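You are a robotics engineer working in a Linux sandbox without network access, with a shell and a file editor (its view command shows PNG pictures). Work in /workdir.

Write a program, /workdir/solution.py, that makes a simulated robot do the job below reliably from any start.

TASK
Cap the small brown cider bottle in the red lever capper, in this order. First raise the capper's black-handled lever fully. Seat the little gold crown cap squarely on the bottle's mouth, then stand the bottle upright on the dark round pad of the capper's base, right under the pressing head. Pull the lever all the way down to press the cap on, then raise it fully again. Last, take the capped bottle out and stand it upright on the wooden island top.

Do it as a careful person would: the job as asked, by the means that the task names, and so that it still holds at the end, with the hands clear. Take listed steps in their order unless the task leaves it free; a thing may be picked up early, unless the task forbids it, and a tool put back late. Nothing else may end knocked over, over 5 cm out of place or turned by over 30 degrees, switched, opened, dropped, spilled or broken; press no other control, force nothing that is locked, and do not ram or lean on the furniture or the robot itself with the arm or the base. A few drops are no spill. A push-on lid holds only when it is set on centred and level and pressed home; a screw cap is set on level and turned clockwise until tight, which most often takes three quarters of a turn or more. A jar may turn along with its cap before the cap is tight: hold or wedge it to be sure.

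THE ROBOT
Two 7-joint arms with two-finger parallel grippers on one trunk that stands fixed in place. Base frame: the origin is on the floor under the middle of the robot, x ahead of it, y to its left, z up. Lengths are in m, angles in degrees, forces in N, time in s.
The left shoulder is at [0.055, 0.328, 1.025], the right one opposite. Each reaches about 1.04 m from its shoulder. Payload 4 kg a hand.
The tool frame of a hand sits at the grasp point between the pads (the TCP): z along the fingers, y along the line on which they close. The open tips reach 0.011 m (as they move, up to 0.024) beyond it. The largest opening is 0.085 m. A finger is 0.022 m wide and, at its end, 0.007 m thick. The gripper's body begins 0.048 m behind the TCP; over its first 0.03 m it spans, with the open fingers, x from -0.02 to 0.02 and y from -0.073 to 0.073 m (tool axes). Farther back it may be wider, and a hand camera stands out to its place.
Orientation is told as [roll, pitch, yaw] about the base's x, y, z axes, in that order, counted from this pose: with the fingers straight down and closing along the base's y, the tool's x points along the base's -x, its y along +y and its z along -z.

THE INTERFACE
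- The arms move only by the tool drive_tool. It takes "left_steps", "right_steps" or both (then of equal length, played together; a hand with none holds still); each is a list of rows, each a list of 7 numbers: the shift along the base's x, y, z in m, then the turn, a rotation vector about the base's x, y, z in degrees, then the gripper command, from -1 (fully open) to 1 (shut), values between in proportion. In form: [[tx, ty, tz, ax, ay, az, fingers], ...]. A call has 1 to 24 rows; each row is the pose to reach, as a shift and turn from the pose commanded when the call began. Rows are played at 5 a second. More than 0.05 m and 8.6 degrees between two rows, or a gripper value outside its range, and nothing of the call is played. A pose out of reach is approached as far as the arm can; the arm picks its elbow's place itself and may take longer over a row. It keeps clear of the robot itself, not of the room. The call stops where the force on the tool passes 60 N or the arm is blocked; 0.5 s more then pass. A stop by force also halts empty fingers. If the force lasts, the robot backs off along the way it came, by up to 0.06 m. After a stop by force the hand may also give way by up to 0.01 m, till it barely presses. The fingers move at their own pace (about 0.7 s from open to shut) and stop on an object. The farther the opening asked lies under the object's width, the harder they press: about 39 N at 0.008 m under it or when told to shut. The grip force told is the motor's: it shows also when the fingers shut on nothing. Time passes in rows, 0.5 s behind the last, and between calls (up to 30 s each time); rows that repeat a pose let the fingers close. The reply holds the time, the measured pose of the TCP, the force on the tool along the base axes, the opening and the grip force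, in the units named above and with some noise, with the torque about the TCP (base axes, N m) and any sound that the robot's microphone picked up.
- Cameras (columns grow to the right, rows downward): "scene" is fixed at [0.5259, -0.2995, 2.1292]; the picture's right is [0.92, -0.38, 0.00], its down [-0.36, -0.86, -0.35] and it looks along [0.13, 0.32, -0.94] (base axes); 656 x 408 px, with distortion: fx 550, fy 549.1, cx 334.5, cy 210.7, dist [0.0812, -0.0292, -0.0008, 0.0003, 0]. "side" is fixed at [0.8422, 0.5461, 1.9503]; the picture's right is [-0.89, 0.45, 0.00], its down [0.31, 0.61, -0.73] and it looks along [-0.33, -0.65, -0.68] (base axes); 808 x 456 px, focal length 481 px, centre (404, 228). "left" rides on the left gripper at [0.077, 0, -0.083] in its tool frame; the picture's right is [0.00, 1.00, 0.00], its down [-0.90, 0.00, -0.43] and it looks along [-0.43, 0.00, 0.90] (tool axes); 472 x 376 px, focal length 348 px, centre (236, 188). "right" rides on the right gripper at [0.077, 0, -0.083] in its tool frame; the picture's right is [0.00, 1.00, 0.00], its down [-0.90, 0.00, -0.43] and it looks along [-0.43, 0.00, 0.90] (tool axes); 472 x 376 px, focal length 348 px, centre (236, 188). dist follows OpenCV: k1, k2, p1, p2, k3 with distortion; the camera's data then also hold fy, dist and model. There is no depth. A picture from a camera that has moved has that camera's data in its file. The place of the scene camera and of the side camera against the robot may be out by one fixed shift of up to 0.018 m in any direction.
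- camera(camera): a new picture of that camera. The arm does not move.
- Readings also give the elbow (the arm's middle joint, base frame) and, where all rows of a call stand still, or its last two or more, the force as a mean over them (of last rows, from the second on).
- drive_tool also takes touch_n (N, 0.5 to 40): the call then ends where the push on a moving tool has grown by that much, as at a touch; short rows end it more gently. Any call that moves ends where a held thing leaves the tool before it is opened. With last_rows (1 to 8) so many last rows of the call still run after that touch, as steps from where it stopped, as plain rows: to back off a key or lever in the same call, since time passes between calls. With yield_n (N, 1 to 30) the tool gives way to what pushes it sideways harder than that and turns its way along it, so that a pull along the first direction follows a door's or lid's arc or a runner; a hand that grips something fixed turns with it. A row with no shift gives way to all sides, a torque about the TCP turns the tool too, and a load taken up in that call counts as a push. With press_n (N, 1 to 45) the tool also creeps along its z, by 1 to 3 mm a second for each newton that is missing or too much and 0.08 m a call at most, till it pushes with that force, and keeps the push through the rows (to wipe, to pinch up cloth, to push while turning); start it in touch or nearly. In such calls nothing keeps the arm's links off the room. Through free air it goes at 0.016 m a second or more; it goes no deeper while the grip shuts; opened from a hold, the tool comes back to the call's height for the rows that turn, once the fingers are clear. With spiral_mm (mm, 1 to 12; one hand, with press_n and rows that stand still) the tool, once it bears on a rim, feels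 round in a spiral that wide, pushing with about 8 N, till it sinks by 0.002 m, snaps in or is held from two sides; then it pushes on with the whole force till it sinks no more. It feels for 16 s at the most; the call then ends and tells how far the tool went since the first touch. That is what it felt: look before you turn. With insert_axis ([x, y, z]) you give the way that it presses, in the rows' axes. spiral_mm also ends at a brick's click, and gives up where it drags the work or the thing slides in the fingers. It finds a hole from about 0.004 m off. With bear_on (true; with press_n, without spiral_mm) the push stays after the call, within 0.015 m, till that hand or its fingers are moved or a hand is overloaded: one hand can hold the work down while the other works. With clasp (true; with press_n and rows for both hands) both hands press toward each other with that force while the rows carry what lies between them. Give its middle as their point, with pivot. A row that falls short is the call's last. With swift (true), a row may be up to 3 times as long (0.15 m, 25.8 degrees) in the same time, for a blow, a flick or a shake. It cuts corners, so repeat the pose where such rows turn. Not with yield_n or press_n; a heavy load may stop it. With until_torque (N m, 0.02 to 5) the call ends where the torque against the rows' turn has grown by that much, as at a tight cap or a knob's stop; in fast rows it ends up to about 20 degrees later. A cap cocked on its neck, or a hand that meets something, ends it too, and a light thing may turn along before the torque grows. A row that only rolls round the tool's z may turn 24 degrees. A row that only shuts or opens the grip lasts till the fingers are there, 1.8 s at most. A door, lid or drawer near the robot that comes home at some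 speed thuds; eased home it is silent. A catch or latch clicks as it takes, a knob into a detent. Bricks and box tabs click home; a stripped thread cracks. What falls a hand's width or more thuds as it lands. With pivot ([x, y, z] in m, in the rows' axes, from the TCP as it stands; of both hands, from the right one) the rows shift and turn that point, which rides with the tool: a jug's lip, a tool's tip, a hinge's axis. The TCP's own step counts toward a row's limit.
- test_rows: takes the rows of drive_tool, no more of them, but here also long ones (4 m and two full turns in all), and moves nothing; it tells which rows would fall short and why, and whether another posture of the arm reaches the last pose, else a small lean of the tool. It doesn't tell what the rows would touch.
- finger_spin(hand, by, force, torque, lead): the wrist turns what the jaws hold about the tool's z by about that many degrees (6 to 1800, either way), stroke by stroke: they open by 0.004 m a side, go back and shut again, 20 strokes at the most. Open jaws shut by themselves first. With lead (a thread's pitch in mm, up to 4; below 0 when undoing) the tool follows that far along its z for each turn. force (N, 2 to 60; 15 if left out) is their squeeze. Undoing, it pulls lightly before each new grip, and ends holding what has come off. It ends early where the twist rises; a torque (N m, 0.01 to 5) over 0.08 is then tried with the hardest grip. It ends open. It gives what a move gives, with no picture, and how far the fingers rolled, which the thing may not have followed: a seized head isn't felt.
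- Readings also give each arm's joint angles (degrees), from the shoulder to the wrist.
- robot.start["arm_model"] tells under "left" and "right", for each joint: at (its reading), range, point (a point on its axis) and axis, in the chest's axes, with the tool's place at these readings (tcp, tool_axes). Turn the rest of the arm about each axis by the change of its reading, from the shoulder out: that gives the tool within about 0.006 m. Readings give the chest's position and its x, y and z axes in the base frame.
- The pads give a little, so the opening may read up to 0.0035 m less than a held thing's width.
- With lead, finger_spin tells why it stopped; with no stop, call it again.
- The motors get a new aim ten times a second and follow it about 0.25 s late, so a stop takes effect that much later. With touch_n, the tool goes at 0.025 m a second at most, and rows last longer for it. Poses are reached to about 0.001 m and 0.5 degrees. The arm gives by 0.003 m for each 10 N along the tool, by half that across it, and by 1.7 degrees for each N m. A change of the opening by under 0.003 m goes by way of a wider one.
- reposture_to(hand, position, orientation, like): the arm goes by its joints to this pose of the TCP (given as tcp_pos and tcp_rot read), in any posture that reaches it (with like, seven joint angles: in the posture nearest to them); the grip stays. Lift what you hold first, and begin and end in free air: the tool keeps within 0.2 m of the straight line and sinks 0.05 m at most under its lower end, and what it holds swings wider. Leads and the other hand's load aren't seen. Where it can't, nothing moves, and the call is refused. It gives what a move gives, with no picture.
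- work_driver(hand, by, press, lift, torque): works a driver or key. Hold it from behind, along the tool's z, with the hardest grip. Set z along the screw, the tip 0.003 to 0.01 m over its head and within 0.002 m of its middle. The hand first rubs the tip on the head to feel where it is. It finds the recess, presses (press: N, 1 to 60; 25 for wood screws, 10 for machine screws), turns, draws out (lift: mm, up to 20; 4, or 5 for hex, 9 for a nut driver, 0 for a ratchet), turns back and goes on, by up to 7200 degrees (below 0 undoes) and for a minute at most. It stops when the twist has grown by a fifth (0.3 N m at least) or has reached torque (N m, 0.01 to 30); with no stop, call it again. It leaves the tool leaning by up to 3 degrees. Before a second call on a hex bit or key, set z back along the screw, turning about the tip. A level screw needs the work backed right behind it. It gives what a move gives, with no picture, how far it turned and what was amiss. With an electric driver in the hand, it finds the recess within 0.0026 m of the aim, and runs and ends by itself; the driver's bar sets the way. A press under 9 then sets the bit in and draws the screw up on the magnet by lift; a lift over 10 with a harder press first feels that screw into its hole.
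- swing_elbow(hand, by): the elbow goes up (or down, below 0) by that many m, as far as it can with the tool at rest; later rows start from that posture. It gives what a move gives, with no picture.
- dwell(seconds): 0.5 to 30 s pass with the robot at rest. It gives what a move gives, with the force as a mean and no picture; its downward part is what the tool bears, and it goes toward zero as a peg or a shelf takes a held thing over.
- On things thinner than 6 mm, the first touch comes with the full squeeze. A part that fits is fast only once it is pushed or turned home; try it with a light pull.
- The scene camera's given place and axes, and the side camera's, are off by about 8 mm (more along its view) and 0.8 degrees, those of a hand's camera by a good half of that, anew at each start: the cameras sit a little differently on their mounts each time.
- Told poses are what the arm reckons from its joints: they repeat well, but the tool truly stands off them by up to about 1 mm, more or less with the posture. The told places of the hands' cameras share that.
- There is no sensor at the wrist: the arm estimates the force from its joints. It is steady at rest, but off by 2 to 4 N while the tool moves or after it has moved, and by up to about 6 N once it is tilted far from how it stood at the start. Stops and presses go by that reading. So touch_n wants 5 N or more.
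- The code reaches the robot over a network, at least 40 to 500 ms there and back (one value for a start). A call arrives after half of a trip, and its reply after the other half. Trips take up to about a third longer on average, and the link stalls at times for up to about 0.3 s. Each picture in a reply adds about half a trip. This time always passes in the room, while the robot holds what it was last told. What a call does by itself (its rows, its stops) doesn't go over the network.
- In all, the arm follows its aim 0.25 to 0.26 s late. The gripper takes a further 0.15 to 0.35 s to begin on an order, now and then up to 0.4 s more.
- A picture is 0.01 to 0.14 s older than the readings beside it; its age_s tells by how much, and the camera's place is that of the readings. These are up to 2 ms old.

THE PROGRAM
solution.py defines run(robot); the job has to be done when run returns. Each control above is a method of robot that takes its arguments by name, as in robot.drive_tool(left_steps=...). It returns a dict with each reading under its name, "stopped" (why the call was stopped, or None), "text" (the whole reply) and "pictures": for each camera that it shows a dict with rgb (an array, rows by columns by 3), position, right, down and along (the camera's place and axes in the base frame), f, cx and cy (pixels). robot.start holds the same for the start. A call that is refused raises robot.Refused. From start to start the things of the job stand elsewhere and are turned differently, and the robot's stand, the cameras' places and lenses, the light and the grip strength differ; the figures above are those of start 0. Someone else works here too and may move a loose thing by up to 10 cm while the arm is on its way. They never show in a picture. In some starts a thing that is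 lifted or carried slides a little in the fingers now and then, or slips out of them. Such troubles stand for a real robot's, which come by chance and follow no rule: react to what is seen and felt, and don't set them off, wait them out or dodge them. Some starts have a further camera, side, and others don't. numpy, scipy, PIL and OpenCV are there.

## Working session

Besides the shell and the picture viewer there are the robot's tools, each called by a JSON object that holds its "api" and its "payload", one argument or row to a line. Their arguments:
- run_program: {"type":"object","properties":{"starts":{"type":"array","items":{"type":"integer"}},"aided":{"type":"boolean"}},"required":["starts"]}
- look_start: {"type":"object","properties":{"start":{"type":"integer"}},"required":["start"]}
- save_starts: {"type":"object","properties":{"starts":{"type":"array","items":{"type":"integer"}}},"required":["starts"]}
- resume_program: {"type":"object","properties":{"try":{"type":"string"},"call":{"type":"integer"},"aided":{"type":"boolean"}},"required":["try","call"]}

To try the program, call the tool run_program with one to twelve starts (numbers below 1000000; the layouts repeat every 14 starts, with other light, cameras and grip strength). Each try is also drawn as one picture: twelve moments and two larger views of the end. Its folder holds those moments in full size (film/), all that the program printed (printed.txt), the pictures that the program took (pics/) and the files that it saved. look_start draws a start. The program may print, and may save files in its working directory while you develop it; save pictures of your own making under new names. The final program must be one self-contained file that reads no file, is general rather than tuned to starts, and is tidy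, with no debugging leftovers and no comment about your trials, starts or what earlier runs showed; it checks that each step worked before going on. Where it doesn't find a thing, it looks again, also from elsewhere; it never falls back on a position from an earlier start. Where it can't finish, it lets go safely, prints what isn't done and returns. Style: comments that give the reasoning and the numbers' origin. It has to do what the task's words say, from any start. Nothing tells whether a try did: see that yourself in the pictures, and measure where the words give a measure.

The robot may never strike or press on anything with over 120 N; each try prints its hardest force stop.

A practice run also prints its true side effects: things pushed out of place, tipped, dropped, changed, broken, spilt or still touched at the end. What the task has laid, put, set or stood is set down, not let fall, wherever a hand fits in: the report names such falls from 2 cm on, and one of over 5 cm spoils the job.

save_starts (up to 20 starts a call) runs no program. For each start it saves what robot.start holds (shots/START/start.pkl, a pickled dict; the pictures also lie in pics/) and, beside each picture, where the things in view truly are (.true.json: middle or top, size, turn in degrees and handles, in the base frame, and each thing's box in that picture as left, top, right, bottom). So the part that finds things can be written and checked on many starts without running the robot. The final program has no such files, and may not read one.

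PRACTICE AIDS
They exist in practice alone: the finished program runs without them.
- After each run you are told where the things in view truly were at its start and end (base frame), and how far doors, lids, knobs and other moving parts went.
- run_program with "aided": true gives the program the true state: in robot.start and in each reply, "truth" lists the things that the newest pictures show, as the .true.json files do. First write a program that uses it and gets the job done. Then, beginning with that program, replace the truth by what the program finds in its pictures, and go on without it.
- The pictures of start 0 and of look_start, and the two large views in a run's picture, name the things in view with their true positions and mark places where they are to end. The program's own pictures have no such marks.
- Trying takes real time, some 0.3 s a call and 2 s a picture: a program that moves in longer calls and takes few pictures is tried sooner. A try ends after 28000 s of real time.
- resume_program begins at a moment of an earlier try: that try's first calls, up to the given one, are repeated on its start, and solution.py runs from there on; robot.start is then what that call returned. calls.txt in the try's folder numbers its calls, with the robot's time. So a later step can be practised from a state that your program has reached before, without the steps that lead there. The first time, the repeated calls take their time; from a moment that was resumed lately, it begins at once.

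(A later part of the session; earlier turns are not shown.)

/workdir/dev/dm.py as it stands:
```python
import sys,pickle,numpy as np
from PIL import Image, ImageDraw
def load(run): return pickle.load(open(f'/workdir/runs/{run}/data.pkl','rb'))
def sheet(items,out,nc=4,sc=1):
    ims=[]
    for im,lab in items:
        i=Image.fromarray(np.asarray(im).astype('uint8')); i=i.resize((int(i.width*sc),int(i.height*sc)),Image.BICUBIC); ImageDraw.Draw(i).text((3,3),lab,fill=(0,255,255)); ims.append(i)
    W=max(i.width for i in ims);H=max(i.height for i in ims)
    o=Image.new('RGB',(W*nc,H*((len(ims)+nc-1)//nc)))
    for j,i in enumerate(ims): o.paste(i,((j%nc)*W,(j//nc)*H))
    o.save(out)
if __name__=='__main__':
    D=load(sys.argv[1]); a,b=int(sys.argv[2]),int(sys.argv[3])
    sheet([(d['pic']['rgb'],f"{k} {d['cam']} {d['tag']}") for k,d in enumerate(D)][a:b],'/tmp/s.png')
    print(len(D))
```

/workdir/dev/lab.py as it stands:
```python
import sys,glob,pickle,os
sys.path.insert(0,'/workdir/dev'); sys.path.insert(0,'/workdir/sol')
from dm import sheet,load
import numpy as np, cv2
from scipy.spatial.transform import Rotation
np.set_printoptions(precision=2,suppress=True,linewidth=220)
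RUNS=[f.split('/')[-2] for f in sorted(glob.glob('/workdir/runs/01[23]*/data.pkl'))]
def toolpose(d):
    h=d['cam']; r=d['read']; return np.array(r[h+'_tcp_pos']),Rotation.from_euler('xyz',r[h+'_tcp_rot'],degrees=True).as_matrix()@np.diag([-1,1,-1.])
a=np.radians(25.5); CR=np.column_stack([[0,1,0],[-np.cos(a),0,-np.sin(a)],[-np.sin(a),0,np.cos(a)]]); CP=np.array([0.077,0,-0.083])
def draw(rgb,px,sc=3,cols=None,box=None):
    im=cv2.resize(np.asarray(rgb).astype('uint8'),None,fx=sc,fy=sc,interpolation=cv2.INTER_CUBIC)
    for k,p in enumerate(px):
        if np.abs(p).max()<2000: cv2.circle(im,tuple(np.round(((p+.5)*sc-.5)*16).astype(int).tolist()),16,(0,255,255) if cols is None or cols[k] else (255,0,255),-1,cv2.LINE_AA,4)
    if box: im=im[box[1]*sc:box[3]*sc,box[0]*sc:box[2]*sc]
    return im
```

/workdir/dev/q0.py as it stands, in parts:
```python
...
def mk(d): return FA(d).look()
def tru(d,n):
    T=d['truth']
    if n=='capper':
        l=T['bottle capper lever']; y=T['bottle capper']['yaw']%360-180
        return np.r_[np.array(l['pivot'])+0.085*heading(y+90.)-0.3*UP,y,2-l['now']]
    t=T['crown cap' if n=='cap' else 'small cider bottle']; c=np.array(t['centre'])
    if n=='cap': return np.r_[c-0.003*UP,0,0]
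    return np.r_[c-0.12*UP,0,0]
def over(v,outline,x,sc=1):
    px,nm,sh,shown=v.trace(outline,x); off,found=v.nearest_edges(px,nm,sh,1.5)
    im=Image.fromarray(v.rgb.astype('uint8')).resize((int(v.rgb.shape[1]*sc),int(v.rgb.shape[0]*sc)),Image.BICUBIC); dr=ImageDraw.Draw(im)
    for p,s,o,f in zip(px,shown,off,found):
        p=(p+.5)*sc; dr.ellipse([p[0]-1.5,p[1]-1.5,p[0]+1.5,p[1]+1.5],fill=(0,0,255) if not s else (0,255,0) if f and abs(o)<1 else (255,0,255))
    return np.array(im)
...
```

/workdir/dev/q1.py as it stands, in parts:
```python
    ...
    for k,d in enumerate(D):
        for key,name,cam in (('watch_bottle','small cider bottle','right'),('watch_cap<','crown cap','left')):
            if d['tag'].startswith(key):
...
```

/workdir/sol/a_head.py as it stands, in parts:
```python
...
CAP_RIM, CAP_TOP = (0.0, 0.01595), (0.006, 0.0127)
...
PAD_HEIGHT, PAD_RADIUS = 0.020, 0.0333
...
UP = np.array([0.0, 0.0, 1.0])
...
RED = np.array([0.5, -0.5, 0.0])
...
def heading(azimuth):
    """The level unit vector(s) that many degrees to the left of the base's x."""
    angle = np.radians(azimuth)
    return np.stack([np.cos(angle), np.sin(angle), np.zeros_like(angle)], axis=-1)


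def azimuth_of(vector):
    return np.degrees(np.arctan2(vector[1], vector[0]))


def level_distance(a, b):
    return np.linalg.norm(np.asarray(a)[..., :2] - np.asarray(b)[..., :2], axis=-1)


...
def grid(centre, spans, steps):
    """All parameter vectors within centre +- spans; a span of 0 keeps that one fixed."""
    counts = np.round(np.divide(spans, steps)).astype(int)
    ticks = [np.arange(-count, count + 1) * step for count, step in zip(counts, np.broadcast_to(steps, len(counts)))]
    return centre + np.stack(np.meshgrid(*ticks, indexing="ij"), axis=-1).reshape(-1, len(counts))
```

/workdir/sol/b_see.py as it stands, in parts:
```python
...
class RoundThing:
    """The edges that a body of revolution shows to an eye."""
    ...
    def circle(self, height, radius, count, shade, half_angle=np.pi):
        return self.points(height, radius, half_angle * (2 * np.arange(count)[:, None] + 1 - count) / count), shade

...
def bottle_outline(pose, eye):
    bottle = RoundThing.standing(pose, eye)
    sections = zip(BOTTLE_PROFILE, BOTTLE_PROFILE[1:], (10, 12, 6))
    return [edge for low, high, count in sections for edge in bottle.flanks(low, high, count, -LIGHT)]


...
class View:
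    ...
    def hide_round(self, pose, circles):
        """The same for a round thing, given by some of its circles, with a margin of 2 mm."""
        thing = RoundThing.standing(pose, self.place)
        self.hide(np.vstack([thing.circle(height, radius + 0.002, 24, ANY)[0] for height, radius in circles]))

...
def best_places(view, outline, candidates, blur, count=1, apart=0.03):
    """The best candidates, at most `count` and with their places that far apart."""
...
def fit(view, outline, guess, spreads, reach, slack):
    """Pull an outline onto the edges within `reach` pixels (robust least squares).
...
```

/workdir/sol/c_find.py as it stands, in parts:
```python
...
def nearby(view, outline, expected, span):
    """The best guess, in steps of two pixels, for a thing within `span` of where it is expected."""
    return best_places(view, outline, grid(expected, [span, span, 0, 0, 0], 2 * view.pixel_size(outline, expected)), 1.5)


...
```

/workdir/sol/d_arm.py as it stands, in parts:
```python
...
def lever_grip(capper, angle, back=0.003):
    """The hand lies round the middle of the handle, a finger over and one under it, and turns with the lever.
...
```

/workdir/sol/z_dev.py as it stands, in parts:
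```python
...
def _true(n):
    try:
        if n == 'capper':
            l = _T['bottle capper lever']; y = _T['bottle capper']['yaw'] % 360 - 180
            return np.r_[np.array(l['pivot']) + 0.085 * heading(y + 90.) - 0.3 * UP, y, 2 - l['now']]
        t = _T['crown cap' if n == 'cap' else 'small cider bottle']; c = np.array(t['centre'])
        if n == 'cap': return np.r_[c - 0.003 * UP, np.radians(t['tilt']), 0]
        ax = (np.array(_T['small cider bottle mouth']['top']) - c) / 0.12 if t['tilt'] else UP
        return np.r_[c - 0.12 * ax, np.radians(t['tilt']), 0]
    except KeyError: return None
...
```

```bash
cd /workdir && ls runs/013_start140 | head; cat > dev/q2.py <<'EOF'
from lab import *
import glob,pickle
for p in sorted(glob.glob('/workdir/runs/0*/data.pkl')):
    run=p.split('/')[-2]
    if run[:3] in('014','015'): continue
    try: D=pickle.load(open(p,'rb'))
    except Exception as e: print(run,e); continue
    out=[]
    try:
        for k,d in enumerate(D):
            r=d['read']
            for h,name,lo,hi in(('right','small cider bottle',.055,.066),('left','crown cap',.026,.034)):
                if lo<r[h+'_width']<hi and name in d['truth']:
                    Q=Rotation.from_euler('xyz',r[h+'_tcp_rot'],degrees=True).as_matrix()@np.diag([-1.,1,-1]); t=d['truth'][name]
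                    rel=(np.array(t['centre'])-r[h+'_tcp_pos'])@Q*1e3
                    if np.linalg.norm(rel)<60: out.append(f"{k}:{name[:1]}{rel.round().astype(int).tolist()}t{t.get('tilt',0):.0f}".replace(' ',''))
    except Exception as e: out.append(repr(e))
    print(run,*out)
EOF
cd dev; sed -i '1a from scipy.spatial.transform import Rotation' q2.py; python q2.py | cut -c1-260
```

```text
calls.txt
data.pkl
film
film.png
log.txt
pics
printed.txt
solution.py
009_start10
009_start7
009_start9
011_start10 11:c[-8,-1,23]t1 12:c[-9,0,24]t1 13:c[-9,-1,23]t1 14:c[-9,-1,23]t1
011_start7 11:c[-6,-1,22]t1 12:c[-6,-1,21]t1 13:c[-7,0,22]t1 14:c[-7,-1,22]t1
011_start9 11:c[-7,1,22]t0 12:c[-7,1,23]t0 13:c[-6,1,22]t0 14:c[-7,1,23]t0
012_start109 10:c[-6,0,22]t0 11:c[-6,0,23]t0 12:c[-7,0,22]t0 13:c[-7,1,22]t0 22:s[20,0,2]t0 23:s[19,0,2]t0 35:s[20,0,1]t0 36:s[20,0,1]t0
012_start119 10:c[-8,1,22]t0 11:c[-8,0,22]t0 12:c[-7,0,22]t0 13:c[-8,0,22]t0 22:s[20,0,1]t0 23:s[20,0,1]t0 35:s[20,0,1]t0 36:s[20,0,1]t0
012_start122 10:c[-6,1,21]t0 11:c[-6,0,22]t0 12:c[-6,1,22]t0 13:c[-6,0,22]t1 22:s[20,0,1]t0 23:s[20,0,1]t0 35:s[20,0,1]t0 36:s[19,0,1]t0
013_start140 10:c[-7,-1,22]t0 11:c[-7,-1,22]t0 12:c[-7,0,22]t0 13:c[-7,-1,22]t0 22:s[20,1,1]t0 23:s[20,1,1]t0 35:s[20,1,2]t0 36:s[19,0,1]t0
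013_start141 16:c[-8,-1,22]t0 17:c[-7,0,23]t0 18:c[-7,0,21]t0 19:c[-8,0,22]t0 28:s[20,0,1]t0 29:s[21,1,2]t0 41:s[21,0,2]t0 42:s[20,0,1]t0
013_start142 10:c[-7,0,23]t0 11:c[-7,0,23]t0 12:c[-6,0,23]t0 13:c[-7,0,22]t0 22:s[20,1,2]t0 23:s[20,1,1]t0 35:s[20,0,2]t0 36:s[20,1,1]t0
013_start143 10:c[-7,1,22]t0 11:c[-7,1,22]t0 12:c[-6,1,23]t0 13:c[-7,1,22]t0 22:s[20,-1,2]t0 23:s[20,-1,1]t0 35:s[20,-1,2]t0 36:s[20,-1,2]t0
013_start144 10:c[-7,0,22]t1 11:c[-8,0,22]t1 12:c[-8,0,21]t1 13:c[-8,0,22]t1 22:s[20,2,2]t0 23:s[20,1,2]t0 35:s[19,2,2]t0 36:s[18,2,1]t0
013_start145 10:c[-7,1,22]t0 11:c[-6,1,23]t0 12:c[-6,2,23]t0 13:c[-7,2,23]t0 22:s[20,0,1]t0 23:s[20,-1,1]t0 35:s[20,-1,2]t0 36:s[20,0,2]t0
013_start146 10:c[-8,-2,22]t0 11:c[-7,-1,22]t0 12:c[-7,-1,21]t0 13:c[-8,-1,22]t0 22:s[20,0,2]t0 23:s[20,1,2]t0 35:s[20,0,1]t0 36:s[20,1,1]t0
013_start149 10:c[-8,1,22]t0 11:c[-8,0,22]t1 12:c[-8,0,22]t0 13:c[-7,1,22]t0 22:s[21,0,2]t0 23:s[21,1,2]t0 35:s[20,0,2]t0 36:s[20,0,2]t0
013_start152 10:c[-8,-1,23]t0 11:c[-7,0,24]t0 12:c[-8,-1,23]t0 13:c[-8,0,23]t0 22:s[20,0,1]t0 23:s[19,0,1]t0 35:s[20,0,2]t0 36:s[20,0,2]t0
013_start153 10:c[-7,0,23]t0 11:c[-7,0,22]t0 12:c[-7,0,23]t0 13:c[-7,1,23]t0 22:s[20,0,1]t0 23:s[20,0,1]t0 35:s[20,0,1]t0 36:s[20,0,1]t0
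```

```bash
cd /workdir && cat > dev/q3.py <<'EOF'
from q0 import *
rng=np.random.default_rng(0)
def find_slide(view,bottle,forward,sp):
    ways=np.array([[*forward,0,0],[0,0,1,0,0],[*(-0.1*forward),*forward[:2]]])
    def outline(slide,eye): return bottle_outline(bottle+slide@ways,eye)
    gs=[np.zeros(3)]+best_places(view,outline,grid(np.zeros(3),[0.008,0.016,0.15],[0.002,0.002,0.03]),1.5)
    fs=[fit(view,outline,g,sp,10,0.0006) for g in gs]
    return fs
R=[]
for run in sorted(os.path.basename(p) for a in ('014','015') for p in glob.glob(f'/workdir/runs/{a}*')):
    D=load(run)
    for k,d in enumerate(D):
        if d['tag'].startswith('take_bottle'): b=d['fits'][0][2]; rel=(b[:3]-d['place'])@d['axes']; rel[1]=0; ax=UP@d['axes']
        if d['tag'].startswith('watch_bottle'):
            a=d['axes']@ax; prior=np.r_[d['place']+d['axes']@rel,a[:2]/a[2]]; v=mk(d); fw=heading(azimuth_of(d['axes'][:,2]))
            fs=find_slide(v,prior,fw,[0.003,0.005,0.03]); f0=fit(v,bottle_outline,prior,[0,0,0,0,0],1.5,0.0006)[1]
            s=np.array([rng.uniform(-.005,.005),rng.uniform(-.012,0),rng.uniform(-.1,.1)])
            ways=np.array([[*fw,0,0],[0,0,1,0,0],[*(-0.1*fw),*fw[:2]]]); p2=prior-s@ways
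            f2=max(find_slide(v,p2,fw,[0.003,0.005,0.03]),key=lambda p:p[1]); g0=fit(v,bottle_outline,p2,[0,0,0,0,0],1.5,0.0006)[1]
            u=np.array([1e3,1e3,57.3])
            print(run[4:],k,f'stay {f0:.2f}',*[f'{(r*u).round(1)} {q:.2f}' for r,q in fs],'| slid',(s*u).round(1),f'stay {g0:.2f} err',((f2[0]-s)*u).round(1),f'{f2[1]:.2f}')
EOF
cd dev; python q3.py
```

```text
start154 22 stay 0.91 [-1.2 -1.6  0.8] 0.93 [-1.2 -1.6  0.8] 0.93 | slid [ 1.4 -8.8 -5.3] stay 0.35 err [-1.1 -1.4  1.1] 0.94
start154 24 stay 0.88 [-1.5 -1.9 -0.3] 1.00 [-1.7 -2.4 -0.9] 1.00 | slid [-4.8 -2.2  4.7] stay 0.53 err [-1.7 -2.4 -1. ] 1.00
start154 35 stay 0.94 [-0.  -1.   0.7] 0.97 [-0.1 -1.3  0.3] 1.00 | slid [ 1.1 -3.2  0.5] stay 0.27 err [-0.1 -1.3  0.3] 1.00
start154 36 stay 0.88 [1.2 1.5 4. ] 0.97 [1.9 2.1 4.8] 0.89 | slid [ 4.4 -2.2 -5.7] stay 0.32 err [1.1 1.4 4. ] 0.97
start162 26 stay 0.81 [ 0.1 -0.5  0.4] 0.85 [ 0.2 -0.3  0.7] 0.85 | slid [  3.6 -11.6   2.6] stay 0.18 err [ 0.2 -0.4  0.5] 0.85
start162 28 stay 0.96 [ 0.2 -0.7  0.5] 1.00 [ 0.1 -0.8  0.3] 1.00 | slid [-3.2 -1.6  0.5] stay 0.85 err [ 0.2 -0.6  0.5] 1.00
start162 39 stay 0.96 [-0.2 -1.1  0. ] 1.00 [-0.3 -1.3 -0.3] 1.00 | slid [-2.  -6.9 -5.4] stay 0.39 err [-0.1 -0.7  0.4] 1.00
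start162 40 stay 0.69 [-0.1  0.5  0.1] 0.73 [-0.1  0.5  0.1] 0.73 | slid [-3.8 -4.   1.7] stay 0.56 err [-0.1  0.5  0. ] 0.73
start200 21 stay 0.56 [ 1.8 -0.5  1. ] 1.00 [ 1.8 -0.6  0.9] 1.00 | slid [ 1.2 -7.4  5.7] stay 0.42 err [ 1.8 -0.5  1. ] 1.00
start200 23 stay 0.60 [ 1.6 -1.   0.3] 1.00 [ 1.5 -1.5 -0.2] 1.00 | slid [ 4.8 -3.8  1.7] stay 0.09 err [ 1.5 -1.3 -0. ] 1.00
start200 38 stay 0.85 [-0.2 -3.  -2.1] 0.96 [-0.4 -3.2 -2.4] 0.92 | slid [ 1.9 -7.3 -4.2] stay 0.09 err [-0.2 -3.  -2.3] 0.96
start200 39 stay 0.73 [-0.7 -2.6 -0.8] 0.65 [-0.8 -2.8 -1.1] 0.73 | slid [ 2.2 -5.7 -2.2] stay 0.13 err [-0.7 -2.5 -0.7] 0.69
start201 29 stay 0.62 [0.9 1.  1.5] 0.76 [-13.4 -12.8   1.4] 0.62 | slid [-0.1 -1.3  5. ] stay 0.22 err [0.2 0.2 1.2] 0.67
start201 31 stay 0.40 [-11.3  -9.3   3.1] 0.71 [-0.4 -4.7 -2. ] 0.71 | slid [-1.4 -5.1 -2. ] stay 0.09 err [ 0.6 -1.6  3.9] 0.67
start201 46 stay 0.67 [-3.9 -2.   3.3] 0.80 [-4.3 -2.5  3.2] 0.76 | slid [ 0.9 -7.9 -1.2] stay 0.13 err [-2.2 -0.3  3.4] 0.80
start201 47 stay 0.80 [-3.3 -2.   2.3] 0.80 [-0.3  0.5  2.2] 0.76 | slid [ 3.9 -9.3  1.4] stay 0.09 err [-3.5 -2.2  2.2] 0.80
start202 21 stay 0.71 [-4.8 -3.6  1.8] 0.67 [-0.4 -0.1  0.4] 0.76 | slid [-4.2 -2.   3.3] stay 0.65 err [-5.  -4.2  1.3] 0.80
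start202 23 stay 0.80 [-0.2 -0.5  0.7] 0.80 [-0.2 -0.4  0.7] 0.80 | slid [-2.6 -1.5 -5.1] stay 0.54 err [-0.2 -0.3  0.9] 0.80
start202 34 stay 0.62 [ 0.2 -0.1  1.6] 0.89 [ 0.2 -0.2  1.6] 0.94 | slid [ -1.6 -10.2  -0.6] stay 0.13 err [ 0.2 -0.   1.7] 0.89
start202 35 stay 0.54 [-0.3 -2.3 -1.2] 0.94 [-0.4 -2.4 -1.2] 0.94 | slid [ 3.  -9.2 -5.1] stay 0.22 err [-0.3 -2.3 -1.2] 0.94
start203 21 stay 0.93 [0.1 0.4 1.3] 1.00 [0.1 0.3 1.2] 1.00 | slid [-1.  -9.6 -4.7] stay 0.43 err [0.1 0.4 1.3] 1.00
start203 23 stay 0.85 [-0.6 -1.2 -0.2] 0.96 [-0.6 -1.2 -0.2] 0.96 | slid [ 0.8 -8.4  2. ] stay 0.44 err [-0.6 -1.1 -0.1] 0.96
start203 34 stay 0.78 [-1.5 -3.2 -3.6] 0.86 [-1.5 -3.4 -3.9] 0.89 | slid [-3.  -0.7 -1.5] stay 0.81 err [-1.4 -3.1 -3.6] 0.86
start203 35 stay 0.78 [ 0.5 -1.1  0.4] 0.89 [ 0.4 -1.4  0.1] 0.82 | slid [-3.9 -4.5  4.9] stay 0.46 err [ 0.3 -1.5 -0.2] 0.85
start204 21 stay 0.58 [-4.1 -4.9 -0.3] 1.00 [-2.8 -2.4  1.8] 0.93 | slid [-0.6 -0.5 -0. ] stay 0.50 err [-4.1 -4.9 -0.3] 1.00
start204 23 stay 0.81 [-3.6 -3.4 -0.7] 0.81 [-3.5 -2.8 -0. ] 0.88 | slid [-0.7 -4.6  5.7] stay 0.18 err [-3.6 -2.1  0.8] 0.89
start204 34 stay 0.69 [-1.8 -3.4 -0.3] 0.96 [-1.8 -3.3 -0.3] 0.96 | slid [ 4.5 -6.5  3. ] stay 0.13 err [-2.  -3.4 -0.3] 1.00
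start204 35 stay 0.54 [-1.6 -2.3  2. ] 0.88 [-1.4 -1.8  2.6] 0.96 | slid [-0.  -5.6  3.3] stay 0.35 err [-1.5 -2.   2.4] 0.92
start205 21 stay 0.65 [1.3 0.7 2.8] 0.93 [1.  0.2 2.1] 0.85 | slid [-0.9 -3.2  2.4] stay 0.46 err [1.2 0.7 2.7] 0.93
start205 23 stay 0.88 [ 0.5 -0.7  0.3] 1.00 [ 0.5 -0.8  0.1] 0.96 | slid [  4.3 -10.6   2.6] stay 0.18 err [ 0.5 -0.8  0.2] 0.96
start205 34 stay 0.88 [-0.3 -2.7 -1.3] 1.00 [-0.3 -2.9 -1.7] 1.00 | slid [ 4.3 -0.4 -5.6] stay 0.71 err [-0.1 -2.3 -0.7] 1.00
start205 35 stay 0.46 [ -2.6  -8.3 -12.9] 0.62 [ 0.2 -2.5  0.2] 0.82 | slid [ 3.6 -0.2  5.2] stay 0.38 err [ 0.2 -2.9 -0.4] 0.86
start206 21 stay 0.70 [ 0.5 -2.  -2.1] 0.80 [ 0.6 -1.7 -1.8] 0.77 | slid [-3.5 -0.3  4.5] stay 0.70 err [ 0.6 -2.1 -2.3] 0.77
start206 23 stay 0.57 [ 0.4 -2.8 -2.6] 0.94 [ 0.4 -2.8 -2.7] 0.94 | slid [ 3.2 -6.2 -3.1] stay 0.00 err [ 0.5 -2.4 -2.1] 0.97
start206 34 stay 0.94 [-0.7 -1.6 -0.5] 0.97 [-0.6 -1.5 -0.4] 0.97 | slid [ 3.  -0.9 -2.7] stay 0.56 err [-0.6 -1.5 -0.3] 0.97
start206 35 stay 0.72 [-1.2 -4.4 -3. ] 1.00 [-1.  -4.  -2.5] 1.00 | slid [ 0.4 -6.7  4.9] stay 0.30 err [-1.1 -4.2 -2.8] 1.00
start207 21 stay 0.90 [-0.7 -2.5 -1.9] 1.00 [-0.7 -2.5 -2. ] 1.00 | slid [-4.6 -3.2  1.3] stay 0.59 err [-0.7 -2.5 -2. ] 1.00
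start207 23 stay 1.00 [0.8 0.9 2. ] 1.00 [0.8 0.9 2. ] 1.00 | slid [-4.7 -3.4 -5.5] stay 0.68 err [0.9 1.1 2.2] 1.00
start207 34 stay 1.00 [0.9 0.9 1.8] 1.00 [0.9 0.9 1.8] 1.00 | slid [ 2.6 -5.8  4.9] stay 0.30 err [0.9 0.8 1.7] 1.00
start207 35 stay 0.97 [-0.5 -2.8 -2.5] 1.00 [-0.5 -2.8 -2.5] 1.00 | slid [-4.3 -1.9 -5. ] stay 0.66 err [-0.4 -2.6 -2.2] 1.00
start208 21 stay 0.84 [-1.4 -3.  -1.3] 0.84 [-1.4 -2.5 -0.4] 0.84 | slid [-1.6 -6.8  5.3] stay 0.35 err [-1.4 -2.7 -1. ] 0.83
start208 23 stay 0.72 [-0.9 -1.6  1.7] 0.96 [-0.8 -1.5  1.7] 0.92 | slid [ 0.6 -8.9 -3. ] stay 0.22 err [-0.9 -1.6  1.6] 0.96
start208 34 stay 0.72 [ 0.1 -0.4  2.2] 1.00 [ 0.2 -0.7  1.7] 0.96 | slid [ 3.9 -9.3 -4.3] stay 0.13 err [ 0.1 -0.6  1.9] 0.96
start208 35 stay 0.72 [-0.6 -1.4  0.1] 0.75 [0.2 0.2 2.3] 0.84 | slid [-2.1 -5.   0.6] stay 0.17 err [-0.  -0.6  1.1] 0.83
start209 21 stay 0.68 [-1.  -0.6 -0.2] 0.61 [-1.1 -1.5 -1. ] 0.67 | slid [ 3.1 -5.3 -2.4] stay 0.13 err [-1.1 -1.4 -0.8] 0.70
start209 23 stay 0.84 [-1.3 -3.  -0.9] 0.94 [-1.2 -3.1 -1.1] 0.94 | slid [-0.9 -2.2  1.4] stay 0.40 err [-1.2 -3.1 -1. ] 0.94
start209 34 stay 0.92 [-0.4 -1.2 -0.2] 0.96 [-0.4 -1.2 -0.1] 0.96 | slid [ 4.6 -7.6  0.6] stay 0.13 err [-4.3 -3.   1. ] 0.85
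start209 35 stay 0.76 [-0.8 -1.6 -2.1] 0.83 [-0.7 -2.2 -2.9] 0.67 | slid [ 0.9 -1.8 -4.1] stay 0.62 err [-7.3 -5.6 -0.2] 0.76
start211 27 stay 0.69 [3.5 1.9 0.3] 0.78 [4.6 3.8 3.2] 0.82 | slid [-0.9 -1.1 -5.2] stay 0.50 err [4.6 3.8 3.2] 0.86
start211 29 stay 0.65 [4.3 2.5 2. ] 1.00 [4.3 2.3 1.8] 1.00 | slid [ 3.2 -7.   3.8] stay 0.00 err [4.3 2.3 1.7] 1.00
start211 40 stay 1.00 [0.2 0.6 1. ] 1.00 [-0.   0.2  0.5] 1.00 | slid [-4.9 -7.6 -4.8] stay 0.55 err [0.4 1.  1.7] 1.00
start211 41 stay 0.82 [0.6 1.5 2.2] 0.85 [0.3 1.1 1.7] 0.86 | slid [ 1.5 -8.7  2.3] stay 0.35 err [0.6 1.6 2.3] 0.85
```

```bash
cd /workdir && cat > dev/q4.py <<'EOF'
from q0 import *
rng=np.random.default_rng(0); ims=[]
def find_tilt(view,bottle,forward):
    ways=np.vstack([np.eye(5)[:3],np.r_[-0.1*forward,forward[:2]]])
    def outline(slide,eye): return bottle_outline(bottle+slide@ways,eye)
    gs=[np.zeros(4)]+best_places(view,outline,grid(np.zeros(4),[0.009,0.009,0.012,0.2],[0.003,0.003,0.004,0.025]),1.5)
    r,q=max([fit(view,outline,g,[0.004,0.004,0.004,0.1],4,0) for g in gs],key=lambda p:p[1])
    return r,q,outline
for run in sorted(os.path.basename(p) for a in ('014','015') for p in glob.glob(f'/workdir/runs/{a}*')):
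    D=load(run)
    for k,d in enumerate(D):
        if d['tag'].startswith('watch_capper'):
            v=mk(d); fw=heading(azimuth_of(D[k-1]['axes'][:,2])); prior=tru(d,'bottle'); out=[]
            for j in range(4):
                s=np.array([*rng.uniform(-.004,.004,2),rng.uniform(-.01,0),rng.uniform(-.15,.15)])*(j>0)
                ways=np.vstack([np.eye(5)[:3],np.r_[-0.1*fw,fw[:2]]])
                r,q,o=find_tilt(v,prior-s@ways,fw); out.append(f'{((r-s)*[1e3,1e3,1e3,57.3]).round(1)} {q:.2f}')
                if j==0: ims.append((over(v,o,r,2)[100:600,250:750],run))
            print(run[4:],k,*out)
sheet(ims[:8],'/tmp/s.png',4)
EOF
cd dev; time python q4.py
```

```text
start154 23 [ 2.2 -3.8 -9.4  0.1] 0.95 [  4.7  -7.9 -14.4  -0.1] 0.89 [  4.3  -7.2 -13.5  -0.1] 0.91 [  2.6  -4.4 -10.    0.1] 0.95
start162 27 [ 1.5 -4.1 -7.6 -0. ] 0.95 [ 1.2 -3.6 -6.8 -0. ] 0.95 [  2.6  -6.  -10.2  -0.1] 0.93 [ 1.3 -3.7 -7.  -0. ] 0.95
start200 22 [  3.4  -8.8 -15.6  -0.2] 0.89 [  3.3  -8.7 -15.5  -0.1] 0.89 [  3.1  -8.2 -14.7  -0.1] 0.89 [  1.9  -6.  -11.6  -0.1] 0.88
start201 30 [ 2.8 -5.1 -5.7 -0.2] 0.91 [ 2.4 -4.4 -4.9 -0.2] 0.91 [ 3.3 -6.2 -7.  -0.2] 0.95 [ 3.  -5.6 -6.4 -0.2] 0.93
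start202 22 [ 3.9 -3.7 -5.2 -0.4] 0.88 [ 3.2 -3.1 -4.1 -0.3] 0.86 [ 2.8 -2.7 -3.2 -0.3] 0.86 [ 4.7 -4.5 -6.6 -0.4] 0.88
start203 22 [ 4.6 -5.5 -7.4 -0. ] 0.89 [ 4.5 -5.5 -7.4 -0. ] 0.89 [ 4.9 -5.8 -8.1 -0. ] 0.89 [ 5.  -5.9 -8.3 -0. ] 0.89
start204 22 [  3.8  -8.8 -13.9  -0.5] 0.91 [  3.6  -8.4 -13.3  -0.5] 0.91 [ 1.9 -5.1 -9.1 -0.4] 0.89 [  2.3  -6.  -10.1  -0.4] 0.89
start205 22 [ 3.5 -3.1 -7.6 -0.6] 0.87 [ 3.5 -3.2 -7.7 -0.6] 0.87 [ 3.6 -3.2 -7.8 -0.6] 0.87 [ 3.1 -2.5 -6.6 -0.6] 0.87
start206 22 [  2.9  -9.3 -10.9   0.3] 0.91 [ 2.1 -7.9 -9.2  0.3] 0.91 [  2.9  -9.2 -10.7   0.3] 0.91 [  2.8  -9.1 -10.7   0.3] 0.91
start207 22 [  4.4  -5.1 -14.4  -0.6] 0.88 [  3.4  -3.6 -11.6  -0.5] 0.84 [  3.   -3.  -10.5  -0.5] 0.84 [  4.2  -4.8 -13.9  -0.5] 0.88
start208 22 [ 1.9 -3.1 -8.1 -0. ] 0.95 [ 1.8 -2.9 -7.9 -0. ] 0.95 [ 2.1 -3.5 -9.  -0. ] 0.95 [ 1.8 -2.9 -7.8 -0. ] 0.95
start209 22 [ 1.6 -5.4 -8.8 -0.3] 0.91 [ 1.6 -5.3 -8.6 -0.3] 0.91 [ 1.6 -5.4 -8.8 -0.3] 0.91 [ 1.2 -4.3 -7.4 -0.2] 0.91
start211 28 [ 3.7 -3.2 -8.1 -0.6] 0.98 [ 3.8 -3.3 -8.4 -0.6] 0.98 [ 4.1 -3.8 -9.3 -0.6] 0.96 [ 4.2 -4.1 -9.7 -0.6] 0.96
real	0m10.022s
user	0m9.988s
sys	0m0.558s
```

View /tmp/s.png

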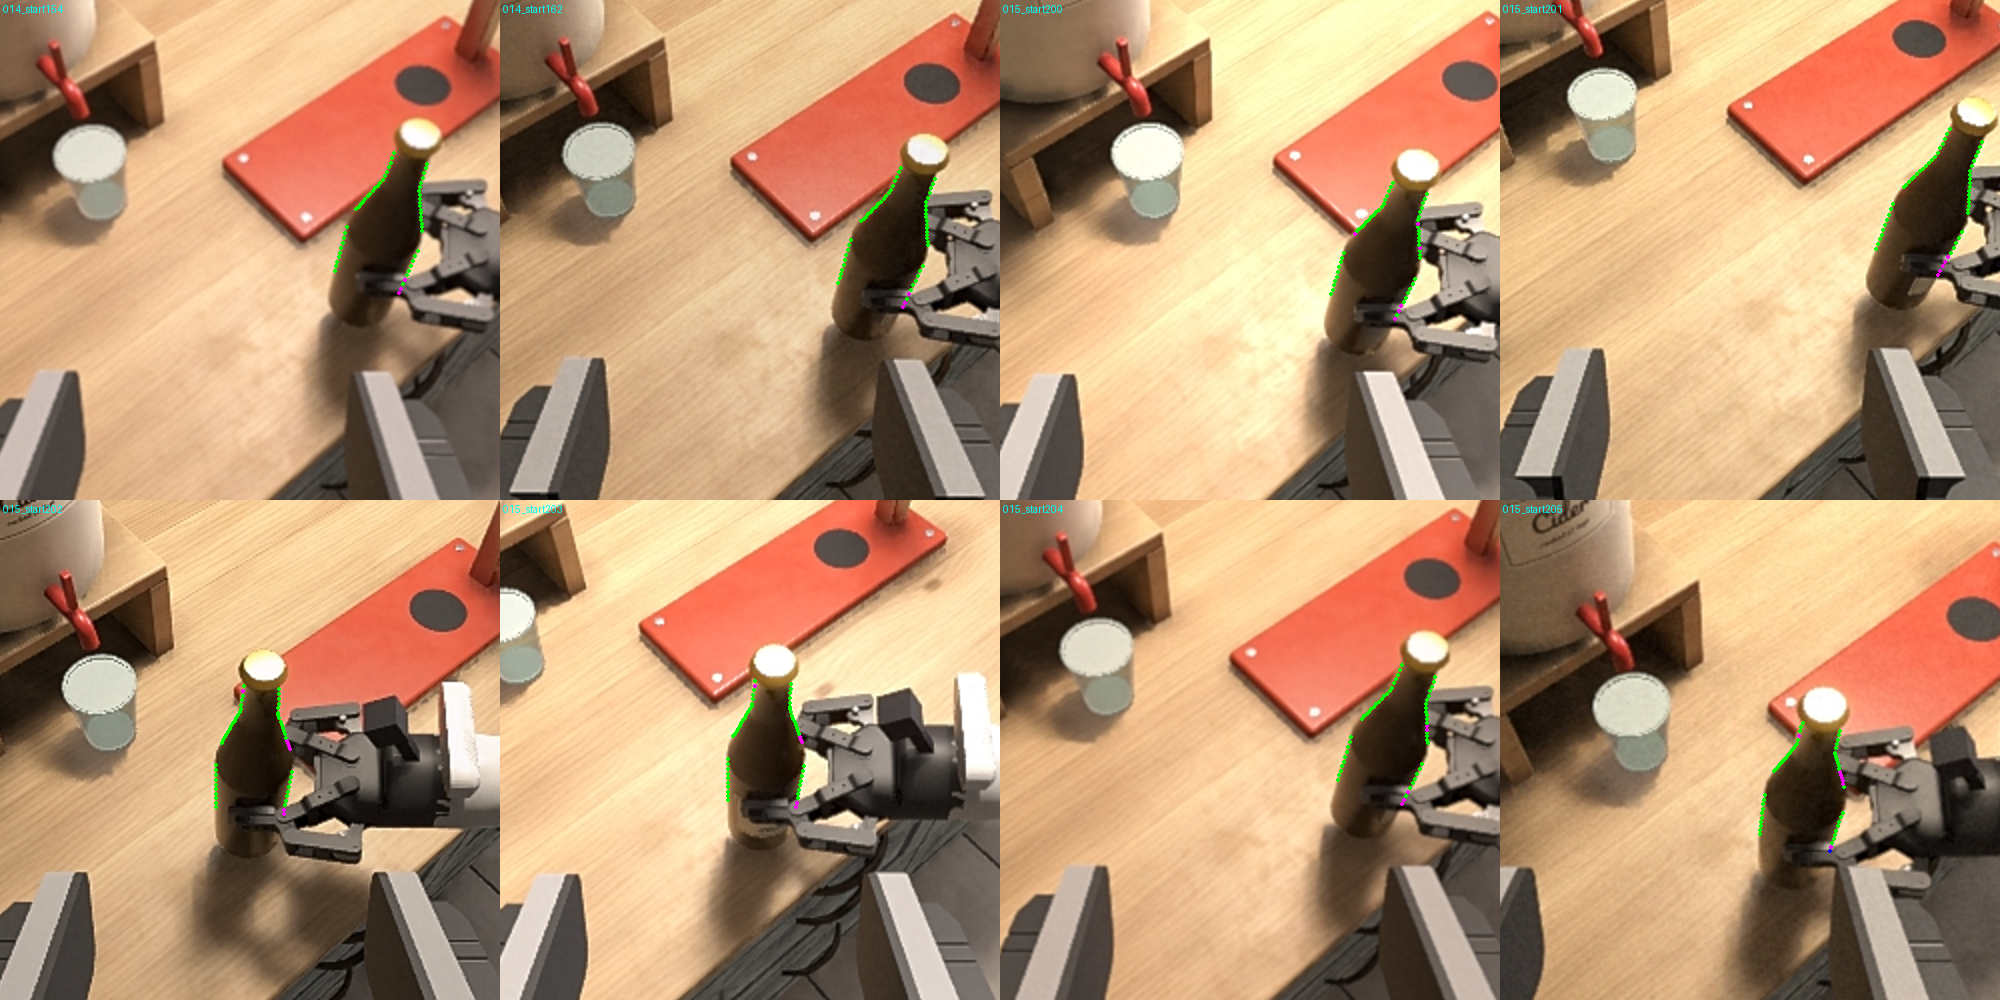

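```bash
cd /workdir && cat > dev/q5.py <<'EOF'
from q0 import *
import collections
R=collections.defaultdict(list)
def lev(view,capper,free,slack,reach,blurs):
    c=grid(np.r_[capper[:4],41],[0,0,0,0,52],[1,1,1,1,0.25])
    gs=sum((best_places(view,lever_outline,c,b) for b in blurs),[])
    return max([fit(view,lever_outline,g,[0,free,0,0,2],reach,slack) for g in gs],key=lambda p:p[1])
for run in sorted(os.path.basename(p) for a in ('014','015') for p in glob.glob(f'/workdir/runs/{a}*')):
    D=load(run); cap=D[2]['fits'][0][2]
    for k,d in enumerate(D):
        if any(f[0]=='lever' for f in d['fits']):
            t=tru(D[5],'capper') if k==2 else tru(d,'capper'); v=mk(d)
            kind='survey' if k==2 else 'far' if 'lambda' in d['tag'] else ('low' if t[4]<0 else 'high')+('near' if np.linalg.norm(d['place']-lever_grip(t,t[4])[0])<.03 else 'back')
            if kind=='far' and d['place'][2]>1.4: kind='hidden'
            for name,a in dict(ang=(0,0.0012,8,(1.5,)),ang2=(0,0.0012,8,(3,)),y=(0.002,0.0012,8,(1.5,))).items():
                r,q=lev(v,cap,*a); R[kind,name].append((q,r[4]-t[4],(r[1]-t[1])*1e3,f'{run[9:]}:{k}'))
            for off in([0.03,0],[0,0.03],[-0.02,-0.02],[0.015,0]):
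                r,q=lev(v,cap+np.r_[off,0,0,0],0,0.0012,8,(1.5,)); R[kind,'neg%s'%off].append((q,r[4]-t[4],0,f'{run[9:]}:{k}'))
for k in sorted(R):
    a=np.array([x[:3] for x in R[k]]); print(k,len(a),f'sup {a[:,0].min():.2f} ({R[k][a[:,0].argmin()][3]}) {np.median(a[:,0]):.2f} {a[:,0].max():.2f} ang {a[:,1].min():.1f} {a[:,1].max():.1f} y {a[:,2].min():.1f} {a[:,2].max():.1f}')
EOF
cd dev; time python q5.py
```

```text
Traceback (most recent call last):
  File "/workdir/dev/q5.py", line 12, in <module>
    t=tru(D[5],'capper') if k==2 else tru(d,'capper'); v=mk(d)
      ~~~^^^^^^^^^^^^^^^
  File "/workdir/dev/q0.py", line 14, in tru
    l=T['bottle capper lever']; y=T['bottle capper']['yaw']%360-180
                                  ~^^^^^^^^^^^^^^^^^
KeyError: 'bottle capper'

real	0m0.511s
user	0m0.594s
sys	0m0.072s
```

```bash
cd /workdir && cat > dev/q6.py <<'EOF'
from q0 import *
import collections
R=collections.defaultdict(list); rng=np.random.default_rng(1); ims=[]
def rim_outline(capper,eye): return [RoundThing(capper[...,:3],UP,eye).circle(PAD_HEIGHT,PAD_RADIUS,24,-RED,1.7)]
for run in sorted(os.path.basename(p) for a in ('014','015') for p in glob.glob(f'/workdir/runs/{a}*')):
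    D=load(run); cap=D[2]['fits'][0][2]
    for k,d in enumerate(D):
        if d['tag'].startswith('look_at_bottle') and any(f[0]=='plate' for f in d['fits']):
            t=tru(d,'capper'); v=mk(d); b=d['fits'][0][2]; tb=d['fits'][0][3]; kind='near' if d['place'][2]<1.03 else 'back'
            p=cap+np.r_[rng.uniform(-.005,.005,2),0,0,0]
            r,q=max([fit(v,rim_outline,g,[.003,.003,0,0,0],5,0.0006) for g in nearby(v,rim_outline,p,0.012)],key=lambda p:p[1])
            R[kind,'pad'].append((q,*((r-t)[:2]*1e3),f'{run[9:]}:{k}')); R[kind,'rel'].append((q,*(((b-r)-(tb-t))[:2]*1e3),f'{run[9:]}:{k}'))
            R[kind,'relsurvey'].append((q,*(((b-cap)-(tb-t))[:2]*1e3),f'{run[9:]}:{k}')); R[kind,'true'].append((q,*(((tb-t))[:2]*1e3),f'{run[9:]}:{k}'))
            ims.append((q,over(v,rim_outline,r,1),f'{run} {k} {q:.2f}'))
            p=cap+np.r_[0,.04,0,0,0]
            r,q=max([fit(v,rim_outline,g,[.003,.003,0,0,0],5,0.0006) for g in nearby(v,rim_outline,p,0.012)],key=lambda p:p[1]); R[kind,'neg'].append((q,0,0,f'{run[9:]}:{k}'))
        if any(f[0]=='mouth' for f in d['fits']):
            v=mk(d); v.hide_round(d['fits'][0][2],[CAP_RIM,CAP_TOP]); t=tru(d,'bottle')
            for name,off in (('pos',[0,0]),('neg',[0.03,0]),('neg',[0,0.03]),('neg',[0,-0.03]),('neg',[-.04,0.03]),('neg',[0.022,0.022])):
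                p=t+np.r_[off,0,0,0]
                r,q=max([fit(v,mouth_outline,g,[.003,.003,0,0,0],3,0) for g in nearby(v,mouth_outline,p,0.015)],key=lambda p:p[1])
                R['mouth','pos' if level_distance(r,t)<.004 else 'neg'].append((q,*((r-t)[:2]*1e3),f'{run[9:]}:{k}'))
for k in sorted(R):
    a=np.array([x[:3] for x in R[k]]); print(k,len(a),f'sup {a[:,0].min():.2f} ({R[k][a[:,0].argmin()][3]}) {np.median(a[:,0]):.2f} {a[:,0].max():.2f} x {a[:,1].min():.1f} {np.median(a[:,1]):.1f} {a[:,1].max():.1f} y {a[:,2].min():.1f} {np.median(a[:,2]):.1f} {a[:,2].max():.1f}')
sheet([i[1:] for i in sorted(ims,key=lambda i:i[0])[:4]],'/tmp/s.png',4)
EOF
cd dev; time python q6.py
```

```text
('back', 'neg') 15 sup 0.00 (154:32) 0.00 0.21 x 0.0 0.0 0.0 y 0.0 0.0 0.0
('back', 'pad') 15 sup 0.78 (162:36) 0.94 1.00 x -1.7 -0.4 1.1 y -2.1 0.2 2.9
('back', 'rel') 15 sup 0.78 (162:36) 0.94 1.00 x -0.7 0.5 1.6 y -0.9 -0.5 0.4
('back', 'relsurvey') 15 sup 0.78 (162:36) 0.94 1.00 x -2.4 -0.8 1.6 y -1.8 -0.6 1.1
('back', 'true') 15 sup 0.78 (162:36) 0.94 1.00 x -2.0 0.0 3.0 y -5.0 -0.0 1.0
('mouth', 'neg') 160 sup 0.00 (202:13) 0.18 0.45 x -57.0 9.2 42.9 y -45.4 15.7 39.9
('mouth', 'pos') 32 sup 0.93 (201:14) 0.98 1.00 x -1.1 -0.1 0.7 y -1.1 -0.0 1.6
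('near', 'neg') 28 sup 0.00 (154:25) 0.00 0.10 x 0.0 0.0 0.0 y 0.0 0.0 0.0
('near', 'pad') 28 sup 0.83 (203:32) 0.92 1.00 x -1.9 -0.6 0.7 y -2.9 0.2 2.5
('near', 'rel') 28 sup 0.83 (203:32) 0.92 1.00 x -0.4 0.9 2.1 y -0.9 -0.4 0.1
('near', 'relsurvey') 28 sup 0.83 (203:32) 0.92 1.00 x -2.7 -0.0 1.6 y -2.9 -0.2 0.8
('near', 'true') 28 sup 0.83 (203:32) 0.92 1.00 x -2.0 0.5 3.0 y -5.0 -0.0 1.0
real	0m9.044s
user	0m8.831s
sys	0m0.348s
```

```bash
cd /workdir && sed -i "s/y=T\['bottle capper'\]\['yaw'\]%360-180/y=T.get('bottle capper',{'yaw':180})['yaw']%360-180/" dev/q0.py && sed -i "s/y = _T\['bottle capper'\]\['yaw'\] % 360 - 180/y = _T.get('bottle capper', {'yaw': 180})['yaw'] % 360 - 180/" sol/z_dev.py && cd dev && time python q5.py
```

```text
('far', 'ang') 5 sup 0.57 (210:9) 0.62 0.65 ang -0.3 0.3 y 1.3 1.3
('far', 'ang2') 5 sup 0.57 (210:9) 0.62 0.65 ang -0.3 0.3 y 1.3 1.3
('far', 'neg[-0.02, -0.02]') 5 sup 0.25 (210:9) 0.25 0.26 ang 3.5 4.6 y 0.0 0.0
('far', 'neg[0, 0.03]') 5 sup 0.22 (210:29) 0.25 0.31 ang -0.5 -0.1 y 0.0 0.0
('far', 'neg[0.015, 0]') 5 sup 0.31 (210:9) 0.34 0.37 ang -2.7 -2.3 y 0.0 0.0
('far', 'neg[0.03, 0]') 5 sup 0.00 (210:9) 0.00 0.00 ang 50.0 50.8 y 0.0 0.0
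('far', 'y') 5 sup 0.59 (210:9) 0.62 0.65 ang -0.2 0.3 y -1.2 1.2
('hidden', 'ang') 5 sup 0.11 (210:8) 0.11 0.15 ang 33.7 34.3 y 1.3 1.3
('hidden', 'ang2') 5 sup 0.11 (210:8) 0.11 0.15 ang 33.7 34.3 y 1.3 1.3
('hidden', 'neg[-0.02, -0.02]') 5 sup 0.04 (210:13) 0.11 0.15 ang 31.0 36.8 y 0.0 0.0
('hidden', 'neg[0, 0.03]') 5 sup 0.11 (210:8) 0.11 0.15 ang 41.7 41.8 y 0.0 0.0
('hidden', 'neg[0.015, 0]') 5 sup 0.07 (210:13) 0.07 0.10 ang 42.8 43.0 y 0.0 0.0
('hidden', 'neg[0.03, 0]') 5 sup 0.06 (210:8) 0.07 0.12 ang 42.3 43.9 y 0.0 0.0
('hidden', 'y') 5 sup 0.07 (210:8) 0.11 0.15 ang 33.5 33.9 y 2.2 5.2
('highback', 'ang') 40 sup 0.71 (208:26) 0.92 0.97 ang -0.3 0.6 y -0.7 2.4
('highback', 'ang2') 40 sup 0.71 (208:26) 0.92 0.97 ang -0.3 0.6 y -0.7 2.4
('highback', 'neg[-0.02, -0.02]') 40 sup 0.21 (206:7) 0.35 0.53 ang -6.9 -4.3 y 0.0 0.0
('highback', 'neg[0, 0.03]') 40 sup 0.00 (202:26) 0.07 0.28 ang -29.8 -2.2 y 0.0 0.0
('highback', 'neg[0.015, 0]') 40 sup 0.40 (204:26) 0.42 0.63 ang -0.5 0.6 y 0.0 0.0
('highback', 'neg[0.03, 0]') 40 sup 0.35 (203:26) 0.41 0.48 ang -0.7 0.8 y 0.0 0.0
('highback', 'y') 40 sup 0.71 (208:28) 0.93 0.97 ang -0.3 0.1 y -3.4 1.5
('highnear', 'ang') 13 sup 0.82 (204:27) 1.00 1.00 ang -0.1 0.6 y -0.7 2.4
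('highnear', 'ang2') 13 sup 0.82 (204:27) 1.00 1.00 ang -0.1 0.6 y -0.7 2.4
('highnear', 'neg[-0.02, -0.02]') 13 sup 0.37 (201:39) 0.44 0.57 ang -5.1 -2.8 y 0.0 0.0
('highnear', 'neg[0, 0.03]') 13 sup 0.00 (154:28) 0.07 0.44 ang -101.0 -0.5 y 0.0 0.0
('highnear', 'neg[0.015, 0]') 13 sup 0.38 (200:31) 0.50 0.62 ang -0.6 0.5 y 0.0 0.0
('highnear', 'neg[0.03, 0]') 13 sup 0.41 (201:39) 0.47 0.62 ang -1.1 -0.4 y 0.0 0.0
('highnear', 'y') 13 sup 0.82 (204:27) 1.00 1.00 ang -0.3 0.2 y -2.7 1.7
('lowback', 'ang') 19 sup 0.78 (202:5) 0.93 1.00 ang -0.5 0.3 y -0.7 2.4
('lowback', 'ang2') 19 sup 0.78 (202:5) 0.93 1.00 ang -0.5 0.3 y -0.7 2.4
('lowback', 'neg[-0.02, -0.02]') 19 sup 0.38 (204:5) 0.48 0.55 ang -2.2 6.8 y 0.0 0.0
('lowback', 'neg[0, 0.03]') 19 sup 0.35 (210:30) 0.42 0.53 ang -3.0 8.9 y 0.0 0.0
('lowback', 'neg[0.015, 0]') 19 sup 0.39 (202:5) 0.47 0.56 ang -1.9 0.0 y 0.0 0.0
('lowback', 'neg[0.03, 0]') 19 sup 0.52 (210:5) 0.64 0.81 ang -1.3 -0.2 y 0.0 0.0
('lowback', 'y') 19 sup 0.83 (207:5) 0.95 1.00 ang -0.5 0.2 y -2.6 2.2
('lownear', 'ang') 14 sup 0.73 (162:6) 0.91 1.00 ang -0.5 0.2 y -0.7 2.4
('lownear', 'ang2') 14 sup 0.73 (162:6) 0.91 1.00 ang -0.5 0.2 y -0.7 2.4
('lownear', 'neg[-0.02, -0.02]') 14 sup 0.40 (210:31) 0.48 0.59 ang -0.7 4.9 y 0.0 0.0
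('lownear', 'neg[0, 0.03]') 14 sup 0.55 (206:6) 0.59 0.76 ang -0.9 -0.2 y 0.0 0.0
('lownear', 'neg[0.015, 0]') 14 sup 0.53 (201:6) 0.69 0.75 ang -0.9 -0.2 y 0.0 0.0
('lownear', 'neg[0.03, 0]') 14 sup 0.50 (202:6) 0.62 0.71 ang -1.5 -0.6 y 0.0 0.0
('lownear', 'y') 14 sup 0.87 (200:6) 0.97 1.00 ang -0.5 0.2 y -0.2 4.5
('survey', 'ang') 14 sup 0.54 (202:2) 0.62 0.82 ang -0.3 -0.0 y -0.7 2.4
('survey', 'ang2') 14 sup 0.54 (202:2) 0.62 0.82 ang -0.3 -0.0 y -0.7 2.4
('survey', 'neg[-0.02, -0.02]') 14 sup 0.21 (154:2) 0.24 0.35 ang 2.8 6.0 y 0.0 0.0
('survey', 'neg[0, 0.03]') 14 sup 0.25 (162:2) 0.33 0.43 ang -0.6 -0.2 y 0.0 0.0
('survey', 'neg[0.015, 0]') 14 sup 0.00 (205:2) 0.34 0.51 ang -3.2 91.5 y 0.0 0.0
('survey', 'neg[0.03, 0]') 14 sup 0.00 (162:2) 0.07 0.35 ang -4.0 55.0 y 0.0 0.0
('survey', 'y') 14 sup 0.50 (207:2) 0.65 0.82 ang -0.3 0.3 y -3.5 2.8
real	0m25.603s
user	0m22.939s
sys	0m0.682s
```

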